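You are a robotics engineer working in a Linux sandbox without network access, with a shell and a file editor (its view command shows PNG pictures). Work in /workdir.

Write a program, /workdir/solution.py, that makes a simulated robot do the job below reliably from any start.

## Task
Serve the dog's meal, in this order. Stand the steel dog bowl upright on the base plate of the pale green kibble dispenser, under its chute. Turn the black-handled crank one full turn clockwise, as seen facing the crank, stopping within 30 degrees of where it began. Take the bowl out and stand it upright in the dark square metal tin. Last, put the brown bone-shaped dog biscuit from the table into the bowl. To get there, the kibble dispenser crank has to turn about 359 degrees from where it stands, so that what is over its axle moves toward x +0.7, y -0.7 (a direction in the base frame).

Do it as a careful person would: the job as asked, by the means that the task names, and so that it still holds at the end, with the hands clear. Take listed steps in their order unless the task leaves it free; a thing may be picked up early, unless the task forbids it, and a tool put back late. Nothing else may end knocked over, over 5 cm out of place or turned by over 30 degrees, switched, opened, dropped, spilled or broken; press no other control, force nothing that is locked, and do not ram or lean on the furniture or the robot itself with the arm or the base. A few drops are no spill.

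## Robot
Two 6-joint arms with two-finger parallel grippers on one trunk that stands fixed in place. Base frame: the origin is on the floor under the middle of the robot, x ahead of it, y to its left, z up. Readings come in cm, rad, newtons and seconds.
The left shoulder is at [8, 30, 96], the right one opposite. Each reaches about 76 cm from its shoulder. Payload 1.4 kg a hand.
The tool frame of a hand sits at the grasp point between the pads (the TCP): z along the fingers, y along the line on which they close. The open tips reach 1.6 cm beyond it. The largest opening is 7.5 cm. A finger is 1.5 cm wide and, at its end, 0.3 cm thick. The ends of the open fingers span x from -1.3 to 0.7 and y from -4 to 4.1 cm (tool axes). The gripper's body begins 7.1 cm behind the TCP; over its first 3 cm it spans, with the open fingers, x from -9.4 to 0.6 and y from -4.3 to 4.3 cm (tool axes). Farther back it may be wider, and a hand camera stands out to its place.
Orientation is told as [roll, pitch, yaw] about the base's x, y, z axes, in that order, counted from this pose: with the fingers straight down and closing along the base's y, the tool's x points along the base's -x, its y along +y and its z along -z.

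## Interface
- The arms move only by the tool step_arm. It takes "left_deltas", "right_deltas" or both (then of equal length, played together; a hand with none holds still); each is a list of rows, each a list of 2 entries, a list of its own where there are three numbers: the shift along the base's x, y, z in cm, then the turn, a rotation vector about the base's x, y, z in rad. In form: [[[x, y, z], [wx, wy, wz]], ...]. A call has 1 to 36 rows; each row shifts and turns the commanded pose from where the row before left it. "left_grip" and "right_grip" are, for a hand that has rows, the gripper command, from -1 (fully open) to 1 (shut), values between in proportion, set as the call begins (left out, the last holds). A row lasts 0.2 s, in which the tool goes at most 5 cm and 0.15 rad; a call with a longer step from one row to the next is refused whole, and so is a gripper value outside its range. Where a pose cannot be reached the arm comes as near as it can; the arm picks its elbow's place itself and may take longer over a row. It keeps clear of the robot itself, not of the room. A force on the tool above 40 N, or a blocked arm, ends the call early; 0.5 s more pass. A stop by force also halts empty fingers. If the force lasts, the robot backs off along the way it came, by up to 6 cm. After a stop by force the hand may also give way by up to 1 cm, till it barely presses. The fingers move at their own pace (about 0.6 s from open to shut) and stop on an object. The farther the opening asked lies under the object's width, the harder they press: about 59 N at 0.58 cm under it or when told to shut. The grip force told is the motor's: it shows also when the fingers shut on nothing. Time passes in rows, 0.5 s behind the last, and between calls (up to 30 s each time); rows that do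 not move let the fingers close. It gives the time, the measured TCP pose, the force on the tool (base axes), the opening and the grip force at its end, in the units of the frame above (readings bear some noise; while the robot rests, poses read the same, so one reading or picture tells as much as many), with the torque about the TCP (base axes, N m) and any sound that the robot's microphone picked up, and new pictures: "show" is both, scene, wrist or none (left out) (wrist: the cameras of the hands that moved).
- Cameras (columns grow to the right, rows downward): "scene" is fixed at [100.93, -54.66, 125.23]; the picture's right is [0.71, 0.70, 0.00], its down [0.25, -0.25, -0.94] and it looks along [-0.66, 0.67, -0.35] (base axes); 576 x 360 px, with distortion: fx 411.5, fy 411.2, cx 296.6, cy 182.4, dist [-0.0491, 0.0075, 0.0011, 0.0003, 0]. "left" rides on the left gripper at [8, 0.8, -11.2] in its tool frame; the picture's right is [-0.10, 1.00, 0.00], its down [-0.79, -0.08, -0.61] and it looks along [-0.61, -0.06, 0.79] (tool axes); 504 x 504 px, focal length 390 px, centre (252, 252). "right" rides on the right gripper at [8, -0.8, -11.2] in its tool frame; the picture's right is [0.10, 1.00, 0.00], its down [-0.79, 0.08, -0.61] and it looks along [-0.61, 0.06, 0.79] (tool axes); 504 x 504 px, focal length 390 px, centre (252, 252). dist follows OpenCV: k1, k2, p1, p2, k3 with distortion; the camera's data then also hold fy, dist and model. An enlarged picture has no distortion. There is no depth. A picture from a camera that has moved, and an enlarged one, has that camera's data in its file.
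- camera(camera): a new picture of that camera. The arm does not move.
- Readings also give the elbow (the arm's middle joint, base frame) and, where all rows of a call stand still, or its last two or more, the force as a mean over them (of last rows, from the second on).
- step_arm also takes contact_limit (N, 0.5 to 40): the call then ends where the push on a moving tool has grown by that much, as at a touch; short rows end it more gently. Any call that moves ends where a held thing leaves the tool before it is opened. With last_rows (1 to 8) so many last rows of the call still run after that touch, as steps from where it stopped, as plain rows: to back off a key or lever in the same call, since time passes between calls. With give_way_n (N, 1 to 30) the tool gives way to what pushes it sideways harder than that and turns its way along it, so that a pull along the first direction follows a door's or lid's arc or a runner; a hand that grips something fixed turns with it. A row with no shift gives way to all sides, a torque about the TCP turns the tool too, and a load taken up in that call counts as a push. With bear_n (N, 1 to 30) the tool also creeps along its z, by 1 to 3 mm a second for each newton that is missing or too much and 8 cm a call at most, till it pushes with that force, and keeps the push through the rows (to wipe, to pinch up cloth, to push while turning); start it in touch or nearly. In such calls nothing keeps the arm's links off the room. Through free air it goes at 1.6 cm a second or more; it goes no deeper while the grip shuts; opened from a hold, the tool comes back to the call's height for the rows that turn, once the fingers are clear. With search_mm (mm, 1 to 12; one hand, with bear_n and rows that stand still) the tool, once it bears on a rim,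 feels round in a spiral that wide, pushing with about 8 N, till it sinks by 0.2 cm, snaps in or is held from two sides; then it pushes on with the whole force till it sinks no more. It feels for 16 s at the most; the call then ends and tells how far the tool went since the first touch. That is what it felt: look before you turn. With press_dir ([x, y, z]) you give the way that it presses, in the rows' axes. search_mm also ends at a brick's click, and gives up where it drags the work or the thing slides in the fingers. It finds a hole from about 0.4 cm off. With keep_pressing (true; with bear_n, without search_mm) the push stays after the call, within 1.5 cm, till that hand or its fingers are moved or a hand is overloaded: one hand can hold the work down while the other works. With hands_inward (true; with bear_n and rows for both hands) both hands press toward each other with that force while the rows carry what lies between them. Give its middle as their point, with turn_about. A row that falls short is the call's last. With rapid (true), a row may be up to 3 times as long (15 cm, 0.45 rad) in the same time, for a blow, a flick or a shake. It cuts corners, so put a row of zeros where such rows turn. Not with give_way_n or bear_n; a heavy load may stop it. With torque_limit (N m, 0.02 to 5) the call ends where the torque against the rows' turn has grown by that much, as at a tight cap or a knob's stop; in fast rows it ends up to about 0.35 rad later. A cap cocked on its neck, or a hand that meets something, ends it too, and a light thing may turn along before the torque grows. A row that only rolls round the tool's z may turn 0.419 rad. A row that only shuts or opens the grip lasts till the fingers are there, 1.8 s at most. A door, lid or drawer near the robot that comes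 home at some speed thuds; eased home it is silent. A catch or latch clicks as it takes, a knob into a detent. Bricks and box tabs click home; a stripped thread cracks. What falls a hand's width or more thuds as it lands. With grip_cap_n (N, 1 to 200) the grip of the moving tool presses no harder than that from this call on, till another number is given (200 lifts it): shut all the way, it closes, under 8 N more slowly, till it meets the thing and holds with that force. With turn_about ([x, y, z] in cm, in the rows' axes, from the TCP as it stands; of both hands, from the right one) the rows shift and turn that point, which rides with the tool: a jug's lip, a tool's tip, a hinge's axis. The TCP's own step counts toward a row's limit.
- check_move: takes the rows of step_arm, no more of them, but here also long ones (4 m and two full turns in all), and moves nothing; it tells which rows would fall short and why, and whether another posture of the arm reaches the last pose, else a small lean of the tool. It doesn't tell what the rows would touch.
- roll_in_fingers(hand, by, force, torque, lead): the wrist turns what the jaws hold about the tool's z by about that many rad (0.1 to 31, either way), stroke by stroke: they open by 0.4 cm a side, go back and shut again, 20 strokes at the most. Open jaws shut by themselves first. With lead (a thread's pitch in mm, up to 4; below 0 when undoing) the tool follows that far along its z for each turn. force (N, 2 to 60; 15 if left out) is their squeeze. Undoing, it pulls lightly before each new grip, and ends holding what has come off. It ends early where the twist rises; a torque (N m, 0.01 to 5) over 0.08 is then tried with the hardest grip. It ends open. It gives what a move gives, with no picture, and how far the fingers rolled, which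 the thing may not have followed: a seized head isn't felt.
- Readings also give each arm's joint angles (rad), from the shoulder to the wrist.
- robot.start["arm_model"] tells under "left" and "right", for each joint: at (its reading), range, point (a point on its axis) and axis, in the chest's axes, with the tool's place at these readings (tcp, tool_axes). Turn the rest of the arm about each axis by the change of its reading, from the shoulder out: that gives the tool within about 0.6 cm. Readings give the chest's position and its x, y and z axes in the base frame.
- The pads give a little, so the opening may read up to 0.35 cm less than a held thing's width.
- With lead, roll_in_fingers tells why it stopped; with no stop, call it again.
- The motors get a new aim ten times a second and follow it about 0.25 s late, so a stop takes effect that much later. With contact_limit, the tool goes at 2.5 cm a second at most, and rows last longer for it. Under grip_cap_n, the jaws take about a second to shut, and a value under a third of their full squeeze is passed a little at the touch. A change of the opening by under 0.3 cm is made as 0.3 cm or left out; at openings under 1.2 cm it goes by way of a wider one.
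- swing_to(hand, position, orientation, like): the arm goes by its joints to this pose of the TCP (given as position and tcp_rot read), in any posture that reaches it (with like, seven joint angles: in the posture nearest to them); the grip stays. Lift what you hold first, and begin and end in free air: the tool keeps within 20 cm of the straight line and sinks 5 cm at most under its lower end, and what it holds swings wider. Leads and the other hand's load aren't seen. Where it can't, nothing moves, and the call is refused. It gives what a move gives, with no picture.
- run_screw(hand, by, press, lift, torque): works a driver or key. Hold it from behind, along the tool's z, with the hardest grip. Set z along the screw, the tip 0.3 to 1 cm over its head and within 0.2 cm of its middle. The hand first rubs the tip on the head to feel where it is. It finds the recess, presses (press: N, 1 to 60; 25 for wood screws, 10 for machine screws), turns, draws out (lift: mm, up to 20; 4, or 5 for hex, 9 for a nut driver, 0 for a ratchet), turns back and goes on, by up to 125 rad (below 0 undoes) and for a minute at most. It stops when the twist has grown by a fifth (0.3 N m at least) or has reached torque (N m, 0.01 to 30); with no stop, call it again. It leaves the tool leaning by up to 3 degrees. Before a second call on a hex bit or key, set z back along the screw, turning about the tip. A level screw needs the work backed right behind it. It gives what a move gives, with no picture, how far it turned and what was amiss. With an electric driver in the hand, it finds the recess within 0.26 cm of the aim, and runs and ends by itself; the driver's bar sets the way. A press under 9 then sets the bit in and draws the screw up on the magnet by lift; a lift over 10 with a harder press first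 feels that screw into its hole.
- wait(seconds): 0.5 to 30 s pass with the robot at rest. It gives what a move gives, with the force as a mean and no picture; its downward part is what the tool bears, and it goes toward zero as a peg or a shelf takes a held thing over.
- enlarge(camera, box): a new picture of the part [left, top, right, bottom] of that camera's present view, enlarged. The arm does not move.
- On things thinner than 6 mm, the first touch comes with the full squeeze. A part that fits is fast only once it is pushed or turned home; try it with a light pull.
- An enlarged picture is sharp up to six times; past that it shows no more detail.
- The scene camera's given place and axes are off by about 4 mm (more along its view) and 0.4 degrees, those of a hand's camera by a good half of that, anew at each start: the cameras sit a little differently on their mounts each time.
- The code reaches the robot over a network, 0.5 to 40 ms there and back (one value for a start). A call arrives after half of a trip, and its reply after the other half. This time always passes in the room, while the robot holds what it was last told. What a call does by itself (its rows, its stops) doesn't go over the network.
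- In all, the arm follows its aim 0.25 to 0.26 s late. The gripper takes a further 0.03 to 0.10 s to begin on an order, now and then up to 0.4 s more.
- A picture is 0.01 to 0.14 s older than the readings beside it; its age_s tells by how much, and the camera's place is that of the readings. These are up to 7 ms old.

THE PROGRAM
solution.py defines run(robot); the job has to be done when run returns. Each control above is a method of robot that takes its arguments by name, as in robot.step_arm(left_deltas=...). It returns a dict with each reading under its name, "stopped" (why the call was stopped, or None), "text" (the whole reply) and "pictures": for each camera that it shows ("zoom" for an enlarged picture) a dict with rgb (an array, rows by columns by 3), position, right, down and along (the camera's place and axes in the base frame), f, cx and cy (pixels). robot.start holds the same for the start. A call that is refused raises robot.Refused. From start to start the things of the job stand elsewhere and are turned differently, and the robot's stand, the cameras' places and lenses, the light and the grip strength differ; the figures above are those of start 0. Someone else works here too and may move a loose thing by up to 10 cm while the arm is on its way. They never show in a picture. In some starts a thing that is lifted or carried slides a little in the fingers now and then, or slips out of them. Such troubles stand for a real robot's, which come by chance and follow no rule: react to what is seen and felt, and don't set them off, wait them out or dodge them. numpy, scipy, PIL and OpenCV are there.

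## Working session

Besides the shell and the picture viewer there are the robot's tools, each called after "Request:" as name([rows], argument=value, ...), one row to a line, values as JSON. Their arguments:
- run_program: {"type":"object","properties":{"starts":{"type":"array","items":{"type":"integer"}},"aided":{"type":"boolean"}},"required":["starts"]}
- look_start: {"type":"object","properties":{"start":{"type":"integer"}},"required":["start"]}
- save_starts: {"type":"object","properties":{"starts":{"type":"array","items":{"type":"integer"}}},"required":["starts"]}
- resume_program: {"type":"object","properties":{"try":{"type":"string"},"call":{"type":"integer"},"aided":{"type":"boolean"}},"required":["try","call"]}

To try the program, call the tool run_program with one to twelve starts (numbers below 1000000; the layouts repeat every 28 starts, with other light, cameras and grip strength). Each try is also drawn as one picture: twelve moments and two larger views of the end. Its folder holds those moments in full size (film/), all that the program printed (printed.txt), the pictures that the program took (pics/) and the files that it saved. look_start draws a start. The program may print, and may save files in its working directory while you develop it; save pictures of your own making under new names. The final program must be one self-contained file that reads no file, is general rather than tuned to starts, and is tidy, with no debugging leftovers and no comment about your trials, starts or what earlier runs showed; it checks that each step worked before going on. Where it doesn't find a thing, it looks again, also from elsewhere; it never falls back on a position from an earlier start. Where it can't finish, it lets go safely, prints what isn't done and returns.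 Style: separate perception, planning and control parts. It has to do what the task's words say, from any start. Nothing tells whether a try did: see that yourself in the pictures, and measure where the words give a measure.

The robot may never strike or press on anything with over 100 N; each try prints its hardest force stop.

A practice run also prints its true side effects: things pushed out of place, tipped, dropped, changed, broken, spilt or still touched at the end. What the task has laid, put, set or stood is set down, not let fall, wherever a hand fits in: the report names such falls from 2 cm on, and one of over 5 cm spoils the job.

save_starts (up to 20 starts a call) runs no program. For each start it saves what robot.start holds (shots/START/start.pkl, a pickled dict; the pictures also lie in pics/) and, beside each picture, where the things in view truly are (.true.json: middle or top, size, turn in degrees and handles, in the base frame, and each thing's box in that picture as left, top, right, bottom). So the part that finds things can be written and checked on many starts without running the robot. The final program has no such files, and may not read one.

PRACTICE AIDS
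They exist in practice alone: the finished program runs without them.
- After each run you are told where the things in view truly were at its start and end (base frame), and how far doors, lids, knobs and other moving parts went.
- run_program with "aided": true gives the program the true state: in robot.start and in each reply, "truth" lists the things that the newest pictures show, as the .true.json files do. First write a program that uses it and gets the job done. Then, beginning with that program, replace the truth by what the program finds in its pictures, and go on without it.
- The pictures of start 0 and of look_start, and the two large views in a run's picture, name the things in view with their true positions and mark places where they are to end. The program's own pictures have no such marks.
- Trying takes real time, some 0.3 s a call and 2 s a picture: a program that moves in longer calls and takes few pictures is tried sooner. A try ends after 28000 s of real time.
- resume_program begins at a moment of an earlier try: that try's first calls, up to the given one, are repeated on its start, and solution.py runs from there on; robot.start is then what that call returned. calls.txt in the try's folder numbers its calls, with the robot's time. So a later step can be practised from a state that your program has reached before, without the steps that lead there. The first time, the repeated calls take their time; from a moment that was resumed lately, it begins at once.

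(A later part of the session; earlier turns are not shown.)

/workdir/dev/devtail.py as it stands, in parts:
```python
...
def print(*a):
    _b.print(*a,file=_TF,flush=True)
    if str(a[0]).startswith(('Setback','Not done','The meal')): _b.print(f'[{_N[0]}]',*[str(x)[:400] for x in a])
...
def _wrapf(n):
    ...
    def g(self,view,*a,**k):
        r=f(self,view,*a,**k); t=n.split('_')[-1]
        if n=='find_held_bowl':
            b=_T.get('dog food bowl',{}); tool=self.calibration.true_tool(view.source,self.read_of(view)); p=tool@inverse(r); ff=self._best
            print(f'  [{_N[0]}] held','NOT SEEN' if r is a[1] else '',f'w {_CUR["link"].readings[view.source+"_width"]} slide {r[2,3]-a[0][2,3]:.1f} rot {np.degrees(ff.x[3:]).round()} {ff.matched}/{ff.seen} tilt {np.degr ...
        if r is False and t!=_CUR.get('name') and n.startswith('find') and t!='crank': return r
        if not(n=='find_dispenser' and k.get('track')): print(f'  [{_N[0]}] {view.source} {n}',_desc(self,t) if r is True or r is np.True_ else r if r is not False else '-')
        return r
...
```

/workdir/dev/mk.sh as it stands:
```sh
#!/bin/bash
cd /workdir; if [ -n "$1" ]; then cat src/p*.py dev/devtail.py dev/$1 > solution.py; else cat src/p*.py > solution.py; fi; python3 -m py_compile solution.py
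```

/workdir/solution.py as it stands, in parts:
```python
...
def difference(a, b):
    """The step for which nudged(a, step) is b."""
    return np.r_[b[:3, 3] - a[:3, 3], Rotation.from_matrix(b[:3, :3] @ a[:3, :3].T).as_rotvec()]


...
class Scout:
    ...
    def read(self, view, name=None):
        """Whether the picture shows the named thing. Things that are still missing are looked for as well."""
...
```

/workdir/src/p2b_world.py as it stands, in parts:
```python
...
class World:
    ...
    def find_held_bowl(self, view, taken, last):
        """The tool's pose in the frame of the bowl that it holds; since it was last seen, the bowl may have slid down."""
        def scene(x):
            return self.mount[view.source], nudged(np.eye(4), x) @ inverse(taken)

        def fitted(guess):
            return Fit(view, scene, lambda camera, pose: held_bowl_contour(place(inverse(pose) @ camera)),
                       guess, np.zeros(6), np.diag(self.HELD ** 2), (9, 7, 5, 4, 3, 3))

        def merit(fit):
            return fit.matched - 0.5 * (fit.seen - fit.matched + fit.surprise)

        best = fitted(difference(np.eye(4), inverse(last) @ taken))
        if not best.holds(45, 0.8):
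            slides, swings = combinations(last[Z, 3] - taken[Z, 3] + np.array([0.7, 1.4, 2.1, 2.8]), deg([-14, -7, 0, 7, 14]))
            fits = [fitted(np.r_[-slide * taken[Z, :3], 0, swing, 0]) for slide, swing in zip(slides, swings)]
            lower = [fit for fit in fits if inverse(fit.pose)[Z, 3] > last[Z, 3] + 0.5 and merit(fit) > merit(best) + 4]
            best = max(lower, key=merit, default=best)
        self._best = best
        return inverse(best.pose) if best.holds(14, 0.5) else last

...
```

```bash
cd /workdir; cat src/p5_job.py
```

```text
# ======================================================================================================================
# The job
# ======================================================================================================================


class Scout:
    """Moves the hands' cameras about to find the things and to calibrate the arms."""
    # For each thing: what may hide it, and the distances and angles off the vertical from which to look at it.
    VIEWS = {"dispenser": (["dispenser"], [30, 38, 46], [40, 55, 70]),
             "crank": (["dispenser"], [26, 32], [70, 80, 90]),
             "tin": (["dispenser", "bowl"], [30, 36, 44], [15, 30, 45, 55]),
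             "bowl": (["dispenser", "crank"], [22, 28, 36], [15, 30, 45, 60]),
             "biscuit": (["dispenser", "bowl", "tin"], [22, 28, 34], [5, 20, 35, 50])}

    def __init__(self, link, world):
        self.link, self.world = link, world
        self.arms = {side: Arm(link, world, side) for side in SIDES}
        self.calibrated, self.in_use = set(), "left"

    def park(self, side):
        arm = self.arms[side]
        rest = arm.planner().rest_pose()
        if np.linalg.norm(difference(arm.tool, rest)[:3]) > 3 and not arm.travel(rest):
            raise Setback(f"the {side} arm has no free way to its resting place")

    def use(self, side):
        """That arm, calibrated on the dispenser, with the other arm out of its way."""
        self.park(other_side(side))
        arm, self.in_use = self.arms[side], side
        if side not in self.calibrated:
            self.locate(arm, "dispenser")
            self.locate(arm, "dispenser", avoid=[arm.tool])
            self.calibrated.add(side)
        return arm

    def know(self, *names):
        """Find those of the things whose place is not known."""
        for name in names:
            if getattr(self.world, name) is None:
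                arm = self.use(self.in_use)
                if getattr(self.world, name) is None:
                    self.search(arm, name)

    def read(self, view, name=None):
        """Whether the picture shows the named thing. Things that are still missing are looked for as well."""
        world = self.world
        settled = world.dispenser is not None and name not in ("dispenser", "crank") and view.source in self.calibrated
        found = {"dispenser": world.find_dispenser(view, track=settled)}
        found["crank"] = name == "crank" and found["dispenser"] and world.find_crank(view)
        for thing, find in (("bowl", world.find_bowl), ("tin", world.find_tin), ("biscuit", world.find_biscuit)):
            if thing == name or getattr(world, thing) is None:
                found[thing] = find(view)
        return found.get(name, False)

    def glance(self, name=None):
        picture = self.link.call("camera", camera="scene")["pictures"]["scene"]
        return self.read(self.world.view(picture, "scene", self.link.readings), name)

    def locate(self, arm, name, avoid=()):
        """Bring a thing's pose up to date from a picture aimed at it, and return that picture."""
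        avoid, misses = list(avoid), 0
        for _ in range(7):
            if getattr(self.world, name) is None:
                self.search(arm, "dispenser" if name == "crank" else name)
                avoid, misses = [], 0
            expected = getattr(self.world, name)
            lookouts = arm.planner().lookouts(self.world.marks(name), *self.VIEWS[name], avoid)
            if not any(arm.travel(tool) for tool, _ in lookouts):
                self.world.forget(name)
                raise Setback(f"the {arm.side} hand cannot get a view of the {name}")
            arm.set_fingers(FULL_OPENING)
            view = arm.look()
            if self.read(view, name):
                if apart(getattr(self.world, name), expected) < 5:
                    return view
            else:
                avoid.append(arm.tool)
                misses += 1
                if misses == 2:
                    self.world.forget(name)
        raise Setback(f"the {name} could not be made out")

    def search(self, first_arm, name):
        """Look over the table, each picture showing the most of what has not been seen, until the thing turns up."""
        if self.glance(name):
            return
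        x, y = combinations(np.arange(20, 85, 6.0), np.arange(-38, 47, 6.0))
        spots = np.c_[x, y, np.full(len(x), TABLE_HEIGHT + 2)]
        aims = np.c_[(*combinations([28.0, 45, 62], [-22.0, -2, 15, 32]), np.full(12, TABLE_HEIGHT))]
        for side in sorted(SIDES, key=lambda side: side != first_arm.side):
            arm, unseen, visited = self.arms[side], np.ones(len(spots), bool), []
            self.park(other_side(side))
            for _ in range(6):
                lookouts = arm.planner().lookouts(spots[unseen], self.VIEWS[name][0], [36, 46], [15, 35, 55], visited, aims)
                seen = next((seen for tool, seen in lookouts if arm.travel(tool)), None)
                if seen is None:
                    break
                arm.set_fingers(FULL_OPENING)
                if self.read(arm.look(), name):
                    self.park(other_side(first_arm.side))
                    return
                visited.append(arm.tool)
                unseen[np.flatnonzero(unseen)[seen]] = False
                unseen |= unseen.sum() < 15
        raise Setback(f"the {name} is nowhere to be seen")


class Job:
    """The four steps. Each looks, returns True if it sees its work done, and else does one piece of that work."""
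    ROUNDS, SETBACKS = 12, 5  # the most of each that a step may take
    CRANK_TOLERANCE = deg(15)
    BISCUIT_GRIP = 5.0  # newtons
    HOLDS = {"bowl": (0.15, 1.5), "biscuit": (0.6, 6.2)}  # openings at which the fingers have hold of it

    def __init__(self, robot):
        self.link, self.world = Link(robot), World(robot.start)
        self.scout = Scout(self.link, self.world)
        self.crank_goal = self.spare_place = None
        self.biscuit_taken = self.biscuit_seen_in_bowl = False
        self.tried_pinches = []

    def run(self):
        steps = [("stand the bowl under the chute", lambda: self.bring_bowl(UNDER_CHUTE)),
                 ("turn the crank one full turn", self.turn_crank),
                 ("stand the bowl in the tin", lambda: self.bring_bowl(IN_TIN)),
                 ("put the biscuit into the bowl", self.bring_biscuit)]
        self.attempt(self.scout.glance)
        while steps and self.finish(steps[0][1]):
            steps.pop(0)
        for side in SIDES:
            self.attempt(self.scout.park, side)
        print("Not done: " + "; ".join(text for text, _ in steps) + "." if steps else "The meal is served.")

    @staticmethod
    def attempt(action, *arguments):
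        """What the action returns, or None after a setback."""
        try:
            return action(*arguments)
        except (Setback, ArithmeticError, LookupError, TypeError, ValueError, cv2.error) as setback:
            print(f"Setback: {setback}.")
            return None

    def finish(self, step):
        outcomes = []
        while not any(outcomes) and len(outcomes) < self.ROUNDS and outcomes.count(None) < self.SETBACKS:
            outcomes.append(self.attempt(step))
        return any(outcomes)

    def holds(self, arm, name):
        return self.HOLDS[name][0] < arm.opening < self.HOLDS[name][1]

    def check_hold(self, arm, name):
        if not self.holds(arm, name):
            raise Setback(f"the {name} is not in the fingers")

    def let_go(self, arm, name, height, opening):
        """Open the fingers; if they still hold the thing well above that height of the tool, bring it down first."""
        if self.holds(arm, name) and place(arm.tool)[Z] > height + 2.5:
            self.attempt(arm.reach, raised(arm.tool, height - place(arm.tool)[Z]), 4.0)
        arm.set_fingers(opening)

    # ---- the bowl

    def bring_bowl(self, seat):
        world, scout = self.world, self.scout
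        scout.know("dispenser", "bowl", "tin")
        if world.bowl_stands_on(seat):
            arm = scout.use(scout.in_use)
            if not world.find_bowl(scout.locate(arm, seat.thing)):
                scout.locate(arm, "bowl")
            return world.bowl_stands_on(seat)
        transfers, direct = self.plan_bowl(seat)
        arm = scout.use(transfers[0].side)
        if direct:
            scout.locate(arm, seat.thing)
        scout.locate(arm, "bowl")
        if not world.bowl_stands_on(seat):
            transfers, still_direct = self.plan_bowl(seat)
            if transfers[0].side == arm.side and (direct or not still_direct):
                self.move_bowl(arm, transfers)
        return False

    def plan_bowl(self, seat):
        world = self.world
        if self.spare_place is None or world.support_height(place(world.bowl)) == TABLE_HEIGHT:
            self.spare_place = world.bowl
        planners = [arm.planner() for arm in self.scout.arms.values()]
        transfers, direct = plan_bowl_move(world, planners, seat, self.spare_place, self.scout.in_use)
        if not transfers:
            world.forget(seat.thing)
            raise Setback(f"neither arm can take the bowl to the {seat.thing}")
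        return transfers, direct

    def move_bowl(self, arm, transfers):
        world = self.world
        arm.set_fingers(RIM_OPENING)
        for transfer in transfers[:8]:
            stations = arm.planner().carry_way(world.bowl, transfer.goal, transfer.grip)
            if stations is not None and arm.travel(world.bowl @ transfer.approach):
                break
        else:
            raise Setback("there is no free way for the bowl")
        arm.settle(world.bowl @ transfer.approach, 0.4)
        if not world.confirm_bowl(arm.look()):
            raise Setback("the bowl is no longer where it was")
        try:
            arm.settle(world.bowl @ transfer.approach, 0.4)
            if arm.lower(world.bowl @ transfer.grip, world.bowl @ transfer.approach) > 1.2:
                raise Setback("the fingers came down on something")
            arm.settle(world.bowl @ transfer.grip)
            arm.set_fingers(0)
            self.check_hold(arm, "bowl")
            self.carry_bowl(arm, stations, transfer)
        finally:
            self.let_go(arm, "bowl", place(transfer.grip)[Z] + TABLE_HEIGHT + PLATE_HEIGHT + 2, RIM_RELEASE)
            arm.reach(arm.tool @ inverse(transfer.grip) @ transfer.approach, 6.0)

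    def carry_bowl(self, arm, stations, transfer):
        """Carry the held bowl along the stations and stand it down; after a setback, take it back the way it came."""
        world, start, seen, passed = self.world, self.world.bowl, transfer.grip, []

        def carry_through(stations, end):
            nonlocal seen
            for i, station in enumerate(stations):
                ahead, world.bowl = np.array([*stations[i:], end]), shift(*place(station)[:2], TABLE_HEIGHT)
                arm.move(station @ arm.planner().levelling_grip(seen, transfer.grip, ahead), 6.0)
                passed.append(station)
                self.check_hold(arm, "bowl")
                seen = world.find_held_bowl(arm.look(), transfer.grip, seen)
                grip = arm.planner().levelling_grip(seen, transfer.grip, ahead)
                arm.settle(station @ grip, 0.3 if i == len(stations) - 1 else 0.7)
                if np.linalg.norm(difference(station @ grip, arm.tool)[:3]) > 2.5:
                    raise Setback("the bowl has met something on its way")
            if arm.lower(end @ grip, stations[-1] @ grip, 0.7, 3.0) > 1.8:
                raise Setback("the bowl came down on something")
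            world.bowl = shift(*place(end))

        try:
            carry_through(stations, transfer.goal)
        except Setback:
            if self.holds(arm, "bowl") and passed:
                carry_through(passed[::-1], start)
            raise

    # ---- the crank

    def turn_crank(self):
        world, scout = self.world, self.scout
        arm = scout.use("right")
        view = scout.locate(arm, "crank")
        if self.crank_goal is None:
            self.crank_goal = world.crank_angle + 2 * np.pi
        remaining = self.crank_goal - world.crank_angle
        if remaining < self.CRANK_TOLERANCE:
            return True
        if not world.find_bowl(view):
            scout.locate(arm, "bowl")
        if apart(world.bowl, world.seat(UNDER_CHUTE)) > 2 * UNDER_CHUTE.tolerance:
            self.bring_bowl(UNDER_CHUTE)
            return False
        stroke = arm.planner().crank_stroke(remaining)
        if stroke is None:
            raise Setback("the crank is out of reach")
        self.crank_stroke(arm, *stroke)
        return False

    def crank_stroke(self, arm, length, flip, lean):
        world = self.world
        dispenser, end = world.dispenser, world.crank_angle + length

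        def forks(angle, back=0.0):
            return dispenser @ shift(y=-back) @ fork(angle, flip, lean)

        if not arm.travel(forks(world.crank_angle, FORK_APPROACH)):
            raise Setback("there is no free way to the crank")
        arm.settle(forks(world.crank_angle, FORK_APPROACH), 0.4)
        expected = world.crank_angle
        if not world.find_crank(arm.look()) or abs(world.crank_angle - expected) > deg(20):
            raise Setback("the crank's handle is not where it was")
        try:
            arm.reach(forks(world.crank_angle), 6.0, 0.2)
            arm.set_fingers(FORK_OPENING)
            world.expect_crank(arm.push_round(dispenser @ CRANK_AXLE, forks, world.crank_angle, end))
        finally:
            arm.set_fingers(FULL_OPENING)
            arm.reach(shift(*-FORK_APPROACH * dispenser[:3, Y]) @ arm.tool, 8.0)
            world.calibration.loosen_dispenser(0.3)

    # ---- the biscuit

    def bring_biscuit(self):
        world, scout = self.world, self.scout
        if self.biscuit_taken:
            if self.biscuit_seen_in_bowl or world.shows_biscuit_in_bowl(scout.locate(scout.use(scout.in_use), "bowl")):
                return self.bring_bowl(IN_TIN)
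        scout.know("biscuit")
        delivery = self.plan_biscuit()
        arm = scout.use(delivery.side if delivery else SIDES[int(place(world.biscuit)[Y] < 0)])
        scout.locate(arm, "biscuit")
        delivery = self.plan_biscuit()
        if delivery is None:
            world.forget("biscuit")
            raise Setback("the biscuit is out of reach")
        if delivery.side == arm.side:
            self.tried_pinches.append((delivery.side, delivery.pinch))
            self.move_biscuit(arm, delivery)
            self.biscuit_seen_in_bowl = world.shows_biscuit_in_bowl(arm.look())
        return False

    def plan_biscuit(self):
        return plan_delivery([arm.planner() for arm in self.scout.arms.values()], self.scout.in_use, self.tried_pinches)

    def move_biscuit(self, arm, delivery):
        pick = self.aim_at_biscuit(arm, delivery.pick)
        arm.set_fingers(delivery.pinch.opening)
        try:
            if arm.lower(pick, raised(pick, PINCH_APPROACH), 0.2, 3.0) > 1.5:
                raise Setback("the fingers do not get down to the biscuit")
            arm.set_fingers(0, self.BISCUIT_GRIP)
            self.check_hold(arm, "biscuit")
            self.biscuit_taken, self.world.biscuit = True, None
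            self.carry_biscuit(arm, pick, delivery.drop)
        finally:
            self.let_go(arm, "biscuit", max(place(pick)[Z], place(delivery.drop)[Z]), delivery.pinch.release)
            arm.reach(raised(arm.tool, PINCH_APPROACH), 6.0)

    def carry_biscuit(self, arm, pick, drop):
        """Lay the held biscuit into the bowl; after a setback, lay it back where it was."""
        try:
            arm.move(raised(pick, PINCH_APPROACH), 6.0)
            self.lay_biscuit(arm, self.aim_at_bowl(arm, drop))
        except Setback:
            if self.holds(arm, "biscuit") and arm.travel(raised(pick, PINCH_APPROACH), 12.0):
                self.lay_biscuit(arm, pick)
            raise

    def aim_at_biscuit(self, arm, pick):
        """Bring the hand over the biscuit, and return the pick as a last look from there corrects it."""
        world, expected = self.world, self.world.biscuit
        if not arm.travel(raised(pick, PINCH_APPROACH)):
            raise Setback("there is no free way to the biscuit")
        arm.settle(raised(pick, PINCH_APPROACH), 0.4)
        if not world.find_biscuit(arm.look(), least=0.68) or apart(world.biscuit, expected) > 2:
            raise Setback("the biscuit is no longer where it was")
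        turned = wrap(heading(world.biscuit) - heading(expected), np.pi)
        return shift(*place(world.biscuit)) @ turn(Z, turned) @ shift(*-place(expected)) @ pick

    def aim_at_bowl(self, arm, drop):
        """Bring the held biscuit over the bowl, and return the drop as a last look from there corrects it."""
        world = self.world
        for _ in range(3):
            self.check_hold(arm, "biscuit")
            if not arm.travel(raised(drop, PINCH_APPROACH), 12.0):
                break
            expected, view = world.bowl, arm.look()
            if not (world.confirm_bowl(view) or world.find_bowl(view)):
                break
            drop = shift(*place(world.bowl) - place(expected)) @ drop
            if apart(world.bowl, expected) < 1.5:
                return drop
        raise Setback("the biscuit cannot be brought over the bowl")

    def lay_biscuit(self, arm, tool):
        self.check_hold(arm, "biscuit")
        if arm.lower(tool, raised(tool, PINCH_APPROACH), 0.2, 3.0) > 2.5:
            arm.move(raised(tool, PINCH_APPROACH), 6.0)
            raise Setback("the hand came down on something")


def run(robot):
    Job(robot).run()
```

```bash
cd /workdir; ls runs | tail -14; for s in 39 57 77; do echo "=== $s"; grep -n -B12 -A12 "biscuit is not" runs/025_start$s/trace.txt | cut -c1-200; done
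```

```text
023_start39
024_start39
025_start34
025_start39
025_start43
025_start51
025_start57
025_start60
025_start61
025_start66
025_start68
025_start69
025_start77
025_start84
=== 39
61-  [198] right find_biscuit -
62-  [201] right find_biscuit -
63-  [203] right find_biscuit -
64-  [205] right find_biscuit [21.5  9.3 75. ] 78 err [-0.6  0.1  0. ] -3
65-[205] plan_biscuit left turn 1.6 risk 3.5 leans 15 10
66-  [208] left find_dispenser [70.9 -2.6 75. ] -45 err [0.1 0.2 0. ] 0
67-  [210] left find_dispenser [70.9 -2.6 75. ] -45 err [0.1 0.2 0. ] 0
68-  [212] left find_biscuit [21.5  9.1 75. ] 84 err [-0.6 -0.1  0. ] 3
69-[212] plan_biscuit left turn 1.6 risk 2.8 leans 15 10
70-  [215] left find_biscuit [21.6  9.3 75. ] 78 err [-0.5  0.1  0. ] -3
71-[219] lower left short -0.04 off [ 0.1  -0.02 -0.04] F [-0.5, -0.1, 2.5]
72-[221] shut -> 0.0
73:Setback: the biscuit is not in the fingers.
74-[225] plan_biscuit left turn 1.6 risk 2.9 leans 15 10
75-  [229] left find_biscuit [31.4 10.2 75. ] 96 err [-0.4  0.1  0. ] 1
76-  [231] left find_biscuit [31.5 10.2 75. ] 96 err [-0.3  0.1  0. ] 1
77-[231] plan_biscuit left turn 0.0 risk 0.6 leans 5 10
78-  [234] left find_biscuit [31.5 10.  75. ] 96 err [-0.3 -0.1  0. ] 1
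79-[240] lower left short 0.19 off [ 0.3  -0.22  0.19] F [0.1, 0.1, 2.4]
80-[242] shut -> 2.54
81-  [247] left confirm_bowl [57.7 20.  75.4] -0 err [-0.   0.2 -0. ] 0
82-[252] lower left short 0.35 off [0.34 0.09 0.35] F [-3.0, 0.2, 2.4]
83-[257] shows_biscuit_in_bowl True
84-  [261] left find_tin [56.9 19.7 75. ] 51 err [-0.1  0.2 -0. ] -0
85-  [261] left find_bowl [57.7 19.9 75.4] -0 err [-0.   0.1  0. ] 0
=== 57
65-  [189] scene find_biscuit -
66-  [191] left find_biscuit -
67-  [193] left find_biscuit -
68-  [195] left find_biscuit -
69-  [197] left find_biscuit -
70-  [199] left find_biscuit [23.  11.2 75. ] 30 err [-0.5 -0.1  0. ] -1
71-[199] plan_biscuit left turn 0.0 risk 2.9 leans 10 20
72-  [201] left find_biscuit [23.1 11.4 75. ] 30 err [-0.4  0.1  0. ] -1
73-[201] plan_biscuit left turn 0.0 risk 2.8 leans 10 20
74-  [204] left find_biscuit [23.1 11.2 75. ] 30 err [-0.4 -0.1  0. ] -1
75-[209] lower left short -0.22 off [-0.06  0.07 -0.22] F [-1.3, 1.0, 4.0]
76-[211] shut -> 0.0
77:Setback: the biscuit is not in the fingers.
78-[215] plan_biscuit left turn 0.0 risk 2.8 leans 10 20
79-  [219] left find_biscuit [28.1  6.4 75. ] 0 err [-0.6  0.1  0. ] 4
80-  [221] left find_biscuit [28.5  6.3 75. ] 174 err [-0.2 -0.   0. ] -2
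81-[221] plan_biscuit left turn 1.6 risk 2.8 leans 25 30
82-  [224] left find_biscuit [28.7  6.6 75. ] 174 err [-0.   0.3  0. ] -2
83-[228] lower left short 0.05 off [ 0.39 -0.24  0.05] F [-0.1, 0.5, 2.0]
84-[230] shut -> 5.5
85-  [235] left confirm_bowl [61.9 21.8 75.4] -0 err [ 0.   0.2 -0. ] -0
86-[239] lower left short 0.18 off [0.38 0.17 0.18] F [-8.1, 1.6, 3.8]
87-     [242] lag [-1.12  0.3  -2.88] w 6.51
88-[245] shows_biscuit_in_bowl True
89-  [249] left find_tin [61.  22.3 75. ] 46 err [ 0.  -0.3 -0. ] -0
=== 77
66-  [195] held  w 0.49 slide -0.1 rot [ 1. -1. -0.] 43/57 tilt 1 true 1 [58.4, 26.3, 86.5] err [ 0.5  0.2 -0.1]
67-  [198] held  w 0.49 slide -0.1 rot [ 1. -1.  0.] 53/57 tilt 1 true 1 [60.0, 30.2, 85.3] err [ 0.4  0.2 -0.1]
68-  [200] held  w 0.49 slide -0.1 rot [ 1. -1.  0.] 54/57 tilt 0 true 0 [61.3, 34.1, 84.6] err [ 0.4  0.2 -0. ]
69-[203] lower left short -0.04 off [ 0.32  0.08 -0.04] F [0.9, 0.9, 3.1]
70-  [212] left find_tin [60.5 33.9 74.9] 46 err [-0.   0.1 -0.1] 0
71-  [212] left find_bowl [61.6 34.2 75.4] -0 err [0.1 0.  0. ] 0
72-[212] plan_biscuit left turn 0.0 risk 1.1 leans 15 20
73-  [214] left find_biscuit [23.3 21.1 75. ] 72 err [-0.4  0.   0. ] 0
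74-[214] plan_biscuit left turn 0.0 risk 1.5 leans 30 30
75-  [217] left find_biscuit [23.7 21.4 75. ] 72 err [0.  0.3 0. ] 0
76-[222] lower left short 0.05 off [ 0.17 -0.06  0.05] F [0.2, 0.9, 4.3]
77-[224] shut -> 0.0
78:Setback: the biscuit is not in the fingers.
79-[228] plan_biscuit left turn 0.0 risk 1.3 leans 30 30
80-  [232] left find_biscuit [26.7 26.1 75. ] 72 err [-0.5  0.3  0. ] -2
81-  [234] left find_biscuit [26.7 25.9 75. ] 72 err [-0.5  0.1  0. ] -2
82-[234] plan_biscuit left turn 0.0 risk 0.9 leans 15 20
83-  [237] left find_biscuit [27.2 26.1 75. ] 72 err [-0.   0.3  0. ] -2
84-[242] lower left short 0.02 off [ 0.04 -0.08  0.02] F [-1.3, 0.3, 6.9]
85-[244] shut -> 2.57
86-  [249] left confirm_bowl [61.6 34.4 75.4] -0 err [0.1 0.2 0. ] 0
87-[252] lower left short 0.33 off [0.39 0.1  0.33] F [1.0, -0.3, 2.3]
88-     [255] lag [-0.95 -0.09 -2.27] w 3.46
89-[257] shows_biscuit_in_bowl True
90-  [261] left find_tin [60.5 33.9 75. ] 46 err [ 0.   0.1 -0. ] 0
```

```bash
cd /workdir; grep -B14 -A25 "left the tool" runs/025_start77/trace.txt | head -80| cut -c1-200; cat runs/025_start77/printed.txt | cut -c1-300; ls runs/025_start77
```

```text
  [94] right find_bowl [69.2  1.9 76.2] 0 err [ 0.3  0.4 -0. ] 0
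[94] crank_stroke 189 flip 1 lean 8
  [97] right find_crank 173 true 175.9
[119] push_round 173 -> 363: 364
  [126] right find_dispenser [70.9  4.7 75. ] -45 err [0.2 0.4 0. ] -0
  [126] right find_crank 365 true 363.9
[126] plan_bowl left risk 0.8 lean 51 brg 210 sw -15
  [129] left find_tin [60.9 34.  75. ] 46 err [ 0.4  0.2 -0. ] 0
  [131] left find_bowl [69.1  1.5 76.2] -0 err [ 0.2  0.  -0. ] 0
[131] plan_bowl left risk 0.7 lean 51 brg 210 sw -15
  [138] left confirm_bowl [69.2  1.7 76.2] -0 err [ 0.3  0.2 -0. ] 0
[144] lower left short -0.34 off [-0.36 -0.   -0.34] F [-11.7, 5.9, 2.0]
[147] shut -> 0.69
  [149] held  w 0.69 slide 0.0 rot [ 1.  1. -1.] 25/29 tilt 3 true 2 [68.3, 1.4, 79.2] err [ 0.3  0.4 -0.1]
  [152] STOP stopped in row 7 (left hand): the held thing left the tool; the commanded pose is now the measured one
Setback: the left arm was stopped: stopped in row 7 (left hand): the held thing left the tool; the commanded pose is now the measured one.
[156] plan_bowl left risk 0.7 lean 28 brg 183 sw 0
  [161] left find_tin [60.8 34.1 75. ] 47 err [ 0.3  0.3 -0. ] 1
  [163] left find_bowl [65.8  2.8 76.2] 1 err [ 0.3  0.  -0. ] -0
[163] plan_bowl left risk 0.1 lean 33 brg 185 sw 0
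  [168] left confirm_bowl [65.8  3.  76.2] 1 err [ 0.3  0.2 -0. ] -0
[174] lower left short 0.22 off [ 0.19 -0.03  0.22] F [-8.4, 3.7, 1.5]
[177] shut -> 0.49
     [178] lag [-0.85  0.44 -2.12] w 0.49
  [179] held  w 0.49 slide -0.1 rot [ 0. -1.  0.] 51/56 tilt 3 true 3 [64.4, 3.2, 79.3] err [ 0.3 -0.   0.1]
  [183] held  w 0.49 slide -0.1 rot [ 1. -1.  0.] 43/57 tilt 0 true 1 [64.2, 3.7, 83.0] err [ 0.4 -0.1  0.1]
  [185] held  w 0.49 slide -0.1 rot [ 1. -1.  0.] 39/56 tilt 1 true 1 [62.0, 3.9, 83.6] err [ 0.4 -0.1  0.2]
  [187] held  w 0.49 slide -0.1 rot [ 1. -1.  0.] 50/56 tilt 0 true 1 [60.5, 8.0, 84.6] err [0.5 0.3 0. ]
  [189] held  w 0.49 slide -0.1 rot [ 1. -1.  0.] 51/57 tilt 0 true 1 [59.7, 13.0, 85.0] err [0.4 0.2 0. ]
  [191] held  w 0.49 slide -0.1 rot [ 0. -1.  0.] 52/57 tilt 0 true 1 [58.6, 17.5, 85.8] err [0.4 0.3 0. ]
  [193] held  w 0.49 slide -0.1 rot [ 0. -1.  0.] 49/57 tilt 1 true 0 [57.8, 22.1, 86.6] err [ 0.5  0.2 -0.1]
  [195] held  w 0.49 slide -0.1 rot [ 1. -1. -0.] 43/57 tilt 1 true 1 [58.4, 26.3, 86.5] err [ 0.5  0.2 -0.1]
  [198] held  w 0.49 slide -0.1 rot [ 1. -1.  0.] 53/57 tilt 1 true 1 [60.0, 30.2, 85.3] err [ 0.4  0.2 -0.1]
  [200] held  w 0.49 slide -0.1 rot [ 1. -1.  0.] 54/57 tilt 0 true 0 [61.3, 34.1, 84.6] err [ 0.4  0.2 -0. ]
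[203] lower left short -0.04 off [ 0.32  0.08 -0.04] F [0.9, 0.9, 3.1]
  [212] left find_tin [60.5 33.9 74.9] 46 err [-0.   0.1 -0.1] 0
  [212] left find_bowl [61.6 34.2 75.4] -0 err [0.1 0.  0. ] 0
[212] plan_biscuit left turn 0.0 risk 1.1 leans 15 20
  [214] left find_biscuit [23.3 21.1 75. ] 72 err [-0.4  0.   0. ] 0
[214] plan_biscuit left turn 0.0 risk 1.5 leans 30 30
  [217] left find_biscuit [23.7 21.4 75. ] 72 err [0.  0.3 0. ] 0
[156] Setback: the left arm was stopped: stopped in row 7 (left hand): the held thing left the tool; the commanded pose is now the measured one.
[228] Setback: the biscuit is not in the fingers.
[262] The meal is served.
calls.txt
film
film.png
log.pkl
pics
printed.txt
solution.py
trace.txt
```

```bash
cd /workdir; cp -r src dev/src_ctx4; python3 - <<'E'
import re
p='src/p2b_world.py'; s=open(p).read()
s=s.replace("        self._best = best\n","")
open(p,'w').write(s)
p='dev/devtail.py'; s=open(p).read()
s=s.replace("; ff=self._best","").replace(" rot {np.degrees(ff.x[3:]).round()} {ff.matched}/{ff.seen}"," rot {np.degrees(difference(a[0],r)[3:]).round()}")
open(p,'w').write(s)
E
dev/mk.sh; python3 -m pyflakes solution.py 2>&1 | head; awk 'length>130' solution.py | wc -l; awk '{print length}' solution.py | sort -n | tail -3
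python3 - <<'E'
import ast,re,collections
s=open('/workdir/solution.py').read()
t=ast.parse(s)
names=set()
for n in ast.walk(t):
    if isinstance(n,(ast.FunctionDef,ast.ClassDef)): names.add(n.name)
    if isinstance(n,ast.Name) and isinstance(n.ctx,ast.Store): names.add(n.id)
    if isinstance(n,ast.Attribute) and isinstance(n.ctx,ast.Store): names.add(n.attr)
    if isinstance(n,ast.arg): names.add(n.arg)
for n in sorted(names):
    if len(re.findall(r'\b'+re.escape(n)+r'\b',s))<2: print('once',n)
E
grep -n "open(\|import " solution.py
```

```text
python3.13: No module named pyflakes
0
129
129
129
6:import copy
7:import itertools
8:from collections import namedtuple
10:import cv2
11:import numpy as np
12:from scipy.spatial.distance import cdist
13:from scipy.spatial.transform import Rotation
```

Request:
run_program(starts=[100,101,102,103,104,105,106,107,108,109,110,111])

```text
start 100: the program ran to its end; ended at 629 s after 309 calls; force stops 0; side effects: none; picture: runs/026_start100/film.png
truly, at the start (base frame, cm): dog food bowl middle [33.2, -3.2, 77.8], turned 130.0 degrees; kibble dispenser stand top [50.0, -27.0, 76.2], turned -90.0 degrees; kibble dispenser crank middle [47.2, -30.3, 98.1], turned to 1.2 degrees (shut 0.0, open 360.0); brownie tray top [65.5, -1.2, 75.4], turned -80.0 degrees; dog biscuit middle [35.7, 20.8, 75.5], turned -112.0 degrees; kibble dispenser middle [53.0, -27.0, 98.5], turned -90.0 degrees; brownie tray middle [65.5, -1.2, 77.0], turned -80.0 degrees
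truly, at the end (base frame, cm): dog food bowl middle [66.9, -1.2, 78.2], turned 167.0 degrees; kibble dispenser stand top [50.0, -27.0, 76.2], turned -90.0 degrees; kibble dispenser crank middle [47.2, -30.3, 98.3], turned to 358.5 degrees (shut 0.0, open 360.0); dog biscuit middle [35.7, 20.8, 75.5], turned -112.0 degrees; kibble dispenser middle [53.0, -27.0, 98.5], turned -90.0 degrees
truly, parts that move: kibble dispenser crank turns from 0 (shut) to 360 (open) degrees: 1.2 at the start, 1.2 to 358.5 on the way, 358.5 at the end
Setback: the biscuit is out of reach.
Setback: the biscuit is nowhere to be seen.
Setback: the biscuit is nowhere to be seen.
Setback: the biscuit is nowhere to be seen.
Setback: the biscuit is nowhere to be seen.
Not done: put the biscuit into the bowl.

start 101: the program ran to its end; ended at 424 s after 268 calls; force stops 0; side effects: none; picture: runs/026_start101/film.png
truly, at the start (base frame, cm): dog food bowl middle [44.7, 7.1, 77.8], turned -139.0 degrees; kibble dispenser stand top [72.1, -1.4, 76.2], turned -45.0 degrees; kibble dispenser crank middle [72.5, -5.8, 98.1], turned to 1.2 degrees (shut 0.0, open 360.0); brownie tray top [65.6, 28.4, 75.4], turned -37.0 degrees; dog biscuit middle [30.1, 17.0, 75.5], turned -152.0 degrees; brownie tray middle [65.6, 28.4, 77.0], turned -37.0 degrees
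truly, at the end (base frame, cm): dog food bowl middle [66.7, 28.5, 78.2], turned -144.0 degrees; kibble dispenser stand top [72.1, -1.4, 76.2], turned -45.0 degrees; kibble dispenser crank middle [72.5, -5.8, 97.8], turned to 366.1 degrees (shut 0.0, open 360.0); brownie tray top [65.6, 28.4, 75.4], turned -37.0 degrees; dog biscuit middle [65.3, 29.0, 76.9], turned 172.0 degrees
truly, parts that move: kibble dispenser crank turns from 0 (shut) to 360 (open) degrees: 1.2 at the start, 1.2 to 366.1 on the way, 366.1 at the end
Setback: the biscuit is not in the fingers.
The meal is served.

start 102: the program ran to its end; ended at 365 s after 232 calls; force stops 0; side effects: none; picture: runs/026_start102/film.png
truly, at the start (base frame, cm): dog food bowl middle [43.2, -6.3, 77.8], turned -135.0 degrees; kibble dispenser stand top [68.6, -4.9, 76.2], turned -45.0 degrees; kibble dispenser crank middle [68.9, -9.3, 98.1], turned to 1.2 degrees (shut 0.0, open 360.0); brownie tray top [57.4, 21.2, 75.4], turned 128.0 degrees; dog biscuit middle [27.6, 14.8, 75.5], turned 101.0 degrees; brownie tray middle [57.4, 21.2, 77.0], turned 128.0 degrees; kibble dispenser middle [70.7, -2.8, 98.5], turned -45.0 degrees
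truly, at the end (base frame, cm): dog food bowl middle [58.5, 20.6, 78.2], turned -158.0 degrees; kibble dispenser stand top [68.6, -4.9, 76.2], turned -45.0 degrees; kibble dispenser crank middle [68.9, -9.3, 97.7], turned to 368.3 degrees (shut 0.0, open 360.0); brownie tray top [57.4, 21.2, 75.4], turned 128.0 degrees; dog biscuit middle [56.3, 20.8, 77.4], turned -173.0 degrees; brownie tray middle [57.4, 21.2, 77.0], turned 128.0 degrees
truly, parts that move: kibble dispenser crank turns from 0 (shut) to 360 (open) degrees: 1.2 at the start, 1.2 to 368.3 on the way, 368.3 at the end
The meal is served.

start 103: the program ran to its end; ended at 381 s after 254 calls; force stops 0; side effects: none; picture: runs/026_start103/film.png
truly, at the start (base frame, cm): dog food bowl middle [39.8, 0.6, 77.8], turned 50.0 degrees; kibble dispenser stand top [68.6, -4.9, 76.2], turned -45.0 degrees; kibble dispenser crank middle [68.9, -9.3, 98.1], turned to 1.2 degrees (shut 0.0, open 360.0); brownie tray top [52.3, 16.5, 75.4], turned -133.0 degrees; dog biscuit middle [31.7, 14.0, 75.5], turned -43.0 degrees; brownie tray middle [52.3, 16.5, 77.0], turned -133.0 degrees
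truly, at the end (base frame, cm): dog food bowl middle [53.2, 17.1, 78.2], turned 85.0 degrees; kibble dispenser stand top [68.6, -4.9, 76.2], turned -45.0 degrees; kibble dispenser crank middle [68.9, -9.3, 98.2], turned to 358.9 degrees (shut 0.0, open 360.0); brownie tray top [52.3, 16.5, 75.4], turned -133.0 degrees; dog biscuit middle [50.9, 17.7, 76.9], turned -23.0 degrees; brownie tray middle [52.3, 16.5, 77.0], turned -133.0 degrees
truly, parts that move: kibble dispenser crank turns from 0 (shut) to 360 (open) degrees: 1.2 at the start, 1.2 to 358.9 on the way, 358.9 at the end
Setback: the biscuit is not in the fingers.
The meal is served.

start 104: the program ran to its end; ended at 332 s after 213 calls; force stops 0; side effects: none; picture: runs/026_start104/film.png
truly, at the start (base frame, cm): dog food bowl middle [34.3, 0.6, 77.8], turned 111.0 degrees; kibble dispenser stand top [50.0, -27.0, 76.2], turned -90.0 degrees; kibble dispenser crank middle [47.2, -30.3, 98.1], turned to 1.2 degrees (shut 0.0, open 360.0); brownie tray top [65.4, -0.3, 75.4], turned 173.0 degrees; dog biscuit middle [31.7, 14.0, 75.5], turned 27.0 degrees; kibble dispenser middle [53.0, -27.0, 98.5], turned -90.0 degrees; brownie tray middle [65.4, -0.3, 77.0], turned 173.0 degrees
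truly, at the end (base frame, cm): dog food bowl middle [66.9, -0.2, 78.2], turned 124.0 degrees; kibble dispenser stand top [50.0, -27.0, 76.2], turned -90.0 degrees; kibble dispenser crank middle [47.1, -30.3, 98.4], turned to 355.4 degrees (shut 0.0, open 360.0); brownie tray top [65.4, -0.3, 75.4], turned 173.0 degrees; dog biscuit middle [68.6, -2.3, 76.8], turned -26.0 degrees; kibble dispenser middle [53.0, -27.0, 98.5], turned -90.0 degrees
truly, parts that move: kibble dispenser crank turns from 0 (shut) to 360 (open) degrees: 1.2 at the start, 1.2 to 355.4 on the way, 355.4 at the end
The meal is served.

start 105: the program ran to its end; ended at 447 s after 307 calls; force stops 0; side effects: none; picture: runs/026_start105/film.png
truly, at the start (base frame, cm): dog food bowl middle [41.2, 12.0, 77.8], turned -122.0 degrees; kibble dispenser stand top [68.6, 2.1, 76.2], turned -45.0 degrees; kibble dispenser crank middle [68.9, -2.3, 98.1], turned to 1.2 degrees (shut 0.0, open 360.0); brownie tray top [60.5, 33.8, 75.4], turned -44.0 degrees; dog biscuit middle [23.7, 21.1, 75.5], turned -108.0 degrees; brownie tray middle [60.5, 33.8, 77.0], turned -44.0 degrees; kibble dispenser middle [70.7, 4.2, 98.5], turned -45.0 degrees
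truly, at the end (base frame, cm): dog food bowl middle [61.7, 33.6, 78.2], turned -137.0 degrees; kibble dispenser stand top [68.6, 2.1, 76.2], turned -45.0 degrees; kibble dispenser crank middle [68.9, -2.2, 97.9], turned to 365.6 degrees (shut 0.0, open 360.0); brownie tray top [60.5, 33.8, 75.4], turned -44.0 degrees; dog biscuit middle [63.0, 33.4, 76.9], turned 25.0 degrees; brownie tray middle [60.5, 33.8, 77.0], turned -44.0 degrees
truly, parts that move: kibble dispenser crank turns from 0 (shut) to 360 (open) degrees: 1.2 at the start, 1.2 to 365.6 on the way, 365.6 at the end
Setback: the bowl could not be made out.
Setback: the bowl could not be made out.
Setback: the bowl could not be made out.
Setback: the bowl could not be made out.
The meal is served.

start 106: the program ran to its end; ended at 341 s after 225 calls; force stops 0; side effects: none; picture: runs/026_start106/film.png
truly, at the start (base frame, cm): dog food bowl middle [39.9, -2.1, 77.8], turned 128.0 degrees; kibble dispenser stand top [68.6, -4.9, 76.2], turned -45.0 degrees; kibble dispenser crank middle [68.9, -9.3, 98.1], turned to 1.2 degrees (shut 0.0, open 360.0); dog biscuit middle [26.1, 8.4, 75.5], turned -114.0 degrees; brownie tray middle [52.8, 16.8, 77.0], turned 53.0 degrees
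truly, at the end (base frame, cm): dog food bowl middle [53.5, 17.2, 78.2], turned 168.0 degrees; kibble dispenser stand top [68.6, -4.9, 76.2], turned -45.0 degrees; kibble dispenser crank middle [68.9, -9.3, 98.2], turned to 359.0 degrees (shut 0.0, open 360.0); brownie tray middle [52.8, 16.8, 77.0], turned 53.0 degrees
truly, parts that move: kibble dispenser crank turns from 0 (shut) to 360 (open) degrees: 1.2 at the start, 1.2 to 359 on the way, 359 at the end
The meal is served.

start 107: the program ran to its end; ended at 392 s after 238 calls; force stops 0; side effects: none; picture: runs/026_start107/film.png
truly, at the start (base frame, cm): dog food bowl middle [39.5, -1.8, 77.8], turned -136.0 degrees; kibble dispenser stand top [65.1, -1.4, 76.2], turned -45.0 degrees; kibble dispenser crank middle [65.4, -5.8, 98.1], turned to 1.2 degrees (shut 0.0, open 360.0); brownie tray top [54.7, 25.2, 75.4], turned 54.0 degrees; dog biscuit middle [29.3, 12.6, 75.5], turned -86.0 degrees; brownie tray middle [54.7, 25.2, 77.0], turned 54.0 degrees; kibble dispenser middle [67.2, 0.7, 98.5], turned -45.0 degrees
truly, at the end (base frame, cm): dog food bowl middle [56.1, 25.5, 78.2], turned -166.0 degrees; kibble dispenser stand top [65.1, -1.4, 76.2], turned -45.0 degrees; kibble dispenser crank middle [65.4, -5.8, 98.7], turned to 350.8 degrees (shut 0.0, open 360.0); brownie tray top [54.7, 25.2, 75.4], turned 54.0 degrees; dog biscuit middle [53.7, 25.9, 77.4], turned 0.0 degrees; brownie tray middle [54.7, 25.2, 77.0], turned 54.0 degrees
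truly, parts that move: kibble dispenser crank turns from 0 (shut) to 360 (open) degrees: 1.2 at the start, 1.2 to 350.8 on the way, 350.8 at the end
Setback: the bowl is no longer where it was.
The meal is served.

start 108: the program ran to its end; ended at 328 s after 219 calls; force stops 0; side effects: none; picture: runs/026_start108/film.png
truly, at the start (base frame, cm): dog food bowl middle [41.4, 5.8, 77.8], turned 126.0 degrees; kibble dispenser stand top [68.6, 2.1, 76.2], turned -45.0 degrees; kibble dispenser crank middle [68.9, -2.3, 98.1], turned to 1.2 degrees (shut 0.0, open 360.0); brownie tray top [59.3, 29.3, 75.4], turned 29.0 degrees; dog biscuit middle [32.3, 14.6, 75.5], turned 28.0 degrees; brownie tray middle [59.3, 29.3, 77.0], turned 29.0 degrees; kibble dispenser middle [70.7, 4.2, 98.5], turned -45.0 degrees
truly, at the end (base frame, cm): dog food bowl middle [60.3, 29.5, 78.2], turned 152.0 degrees; kibble dispenser stand top [68.6, 2.1, 76.2], turned -45.0 degrees; kibble dispenser crank middle [68.9, -2.2, 97.6], turned to 369.5 degrees (shut 0.0, open 360.0); brownie tray top [59.3, 29.3, 75.4], turned 29.0 degrees; dog biscuit middle [57.7, 30.9, 77.2], turned -4.0 degrees; brownie tray middle [59.3, 29.3, 77.0], turned 29.0 degrees
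truly, parts that move: kibble dispenser crank turns from 0 (shut) to 360 (open) degrees: 1.2 at the start, 1.2 to 369.5 on the way, 369.5 at the end
The meal is served.

start 109: the program ran to its end; ended at 346 s after 223 calls; force stops 0; side effects: none; picture: runs/026_start109/film.png
truly, at the start (base frame, cm): dog food bowl middle [42.2, 5.9, 77.8], turned -42.0 degrees; kibble dispenser stand top [68.6, 2.1, 76.2], turned -45.0 degrees; kibble dispenser crank middle [68.9, -2.3, 98.1], turned to 1.2 degrees (shut 0.0, open 360.0); brownie tray top [56.6, 27.8, 75.4], turned 56.0 degrees; dog biscuit middle [24.6, 14.8, 75.5], turned -84.0 degrees; brownie tray middle [56.6, 27.8, 77.0], turned 56.0 degrees; kibble dispenser middle [70.7, 4.2, 98.5], turned -45.0 degrees
truly, at the end (base frame, cm): dog food bowl middle [57.8, 27.7, 78.2], turned -66.0 degrees; kibble dispenser stand top [68.6, 2.1, 76.2], turned -45.0 degrees; kibble dispenser crank middle [68.9, -2.3, 98.1], turned to 360.8 degrees (shut 0.0, open 360.0); brownie tray top [56.6, 27.8, 75.4], turned 56.0 degrees; dog biscuit middle [56.7, 24.7, 77.0], turned 12.0 degrees; brownie tray middle [56.6, 27.8, 77.0], turned 56.0 degrees
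truly, parts that move: kibble dispenser crank turns from 0 (shut) to 360 (open) degrees: 1.2 at the start, 1.2 to 360.8 on the way, 360.8 at the end
The meal is served.

start 110: the program ran to its end; ended at 353 s after 246 calls; force stops 0; side effects: none; picture: runs/026_start110/film.png
truly, at the start (base frame, cm): dog food bowl middle [45.0, 1.8, 77.8], turned -49.0 degrees; kibble dispenser stand top [68.6, -4.9, 76.2], turned -45.0 degrees; kibble dispenser crank middle [68.9, -9.3, 98.1], turned to 1.2 degrees (shut 0.0, open 360.0); brownie tray top [61.4, 25.7, 75.4], turned 52.0 degrees; dog biscuit middle [23.6, 8.3, 75.5], turned 136.0 degrees; brownie tray middle [61.4, 25.7, 77.0], turned 52.0 degrees
truly, at the end (base frame, cm): dog food bowl middle [61.8, 25.5, 78.2], turned -55.0 degrees; kibble dispenser stand top [68.6, -4.9, 76.2], turned -45.0 degrees; kibble dispenser crank middle [68.9, -9.3, 98.1], turned to 361.0 degrees (shut 0.0, open 360.0); brownie tray top [61.4, 25.7, 75.4], turned 52.0 degrees; dog biscuit middle [58.9, 26.0, 77.4], turned 176.0 degrees; brownie tray middle [61.4, 25.7, 77.0], turned 52.0 degrees
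truly, parts that move: kibble dispenser crank turns from 0 (shut) to 360 (open) degrees: 1.2 at the start, 1.2 to 361 on the way, 361 at the end
Setback: the bowl is no longer where it was.
The meal is served.

start 111: the program ran to its end; ended at 356 s after 229 calls; force stops 0; side effects: none; picture: runs/026_start111/film.png
truly, at the start (base frame, cm): dog food bowl middle [45.6, 8.1, 77.8], turned 138.0 degrees; kibble dispenser stand top [72.1, -1.4, 76.2], turned -45.0 degrees; kibble dispenser crank middle [72.5, -5.8, 98.1], turned to 1.2 degrees (shut 0.0, open 360.0); brownie tray top [61.7, 24.3, 75.4], turned 58.0 degrees; dog biscuit middle [27.3, 14.6, 75.5], turned -166.0 degrees; brownie tray middle [61.7, 24.3, 77.0], turned 58.0 degrees
truly, at the end (base frame, cm): dog food bowl middle [62.3, 24.0, 78.2], turned 137.0 degrees; kibble dispenser stand top [72.1, -1.4, 76.2], turned -45.0 degrees; kibble dispenser crank middle [72.5, -5.8, 98.0], turned to 362.3 degrees (shut 0.0, open 360.0); brownie tray top [61.7, 24.3, 75.4], turned 58.0 degrees; dog biscuit middle [59.3, 24.2, 77.4], turned -178.0 degrees; brownie tray middle [61.7, 24.3, 77.0], turned 58.0 degrees
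truly, parts that move: kibble dispenser crank turns from 0 (shut) to 360 (open) degrees: 1.2 at the start, 1.2 to 362.3 on the way, 362.3 at the end
The meal is served.
```

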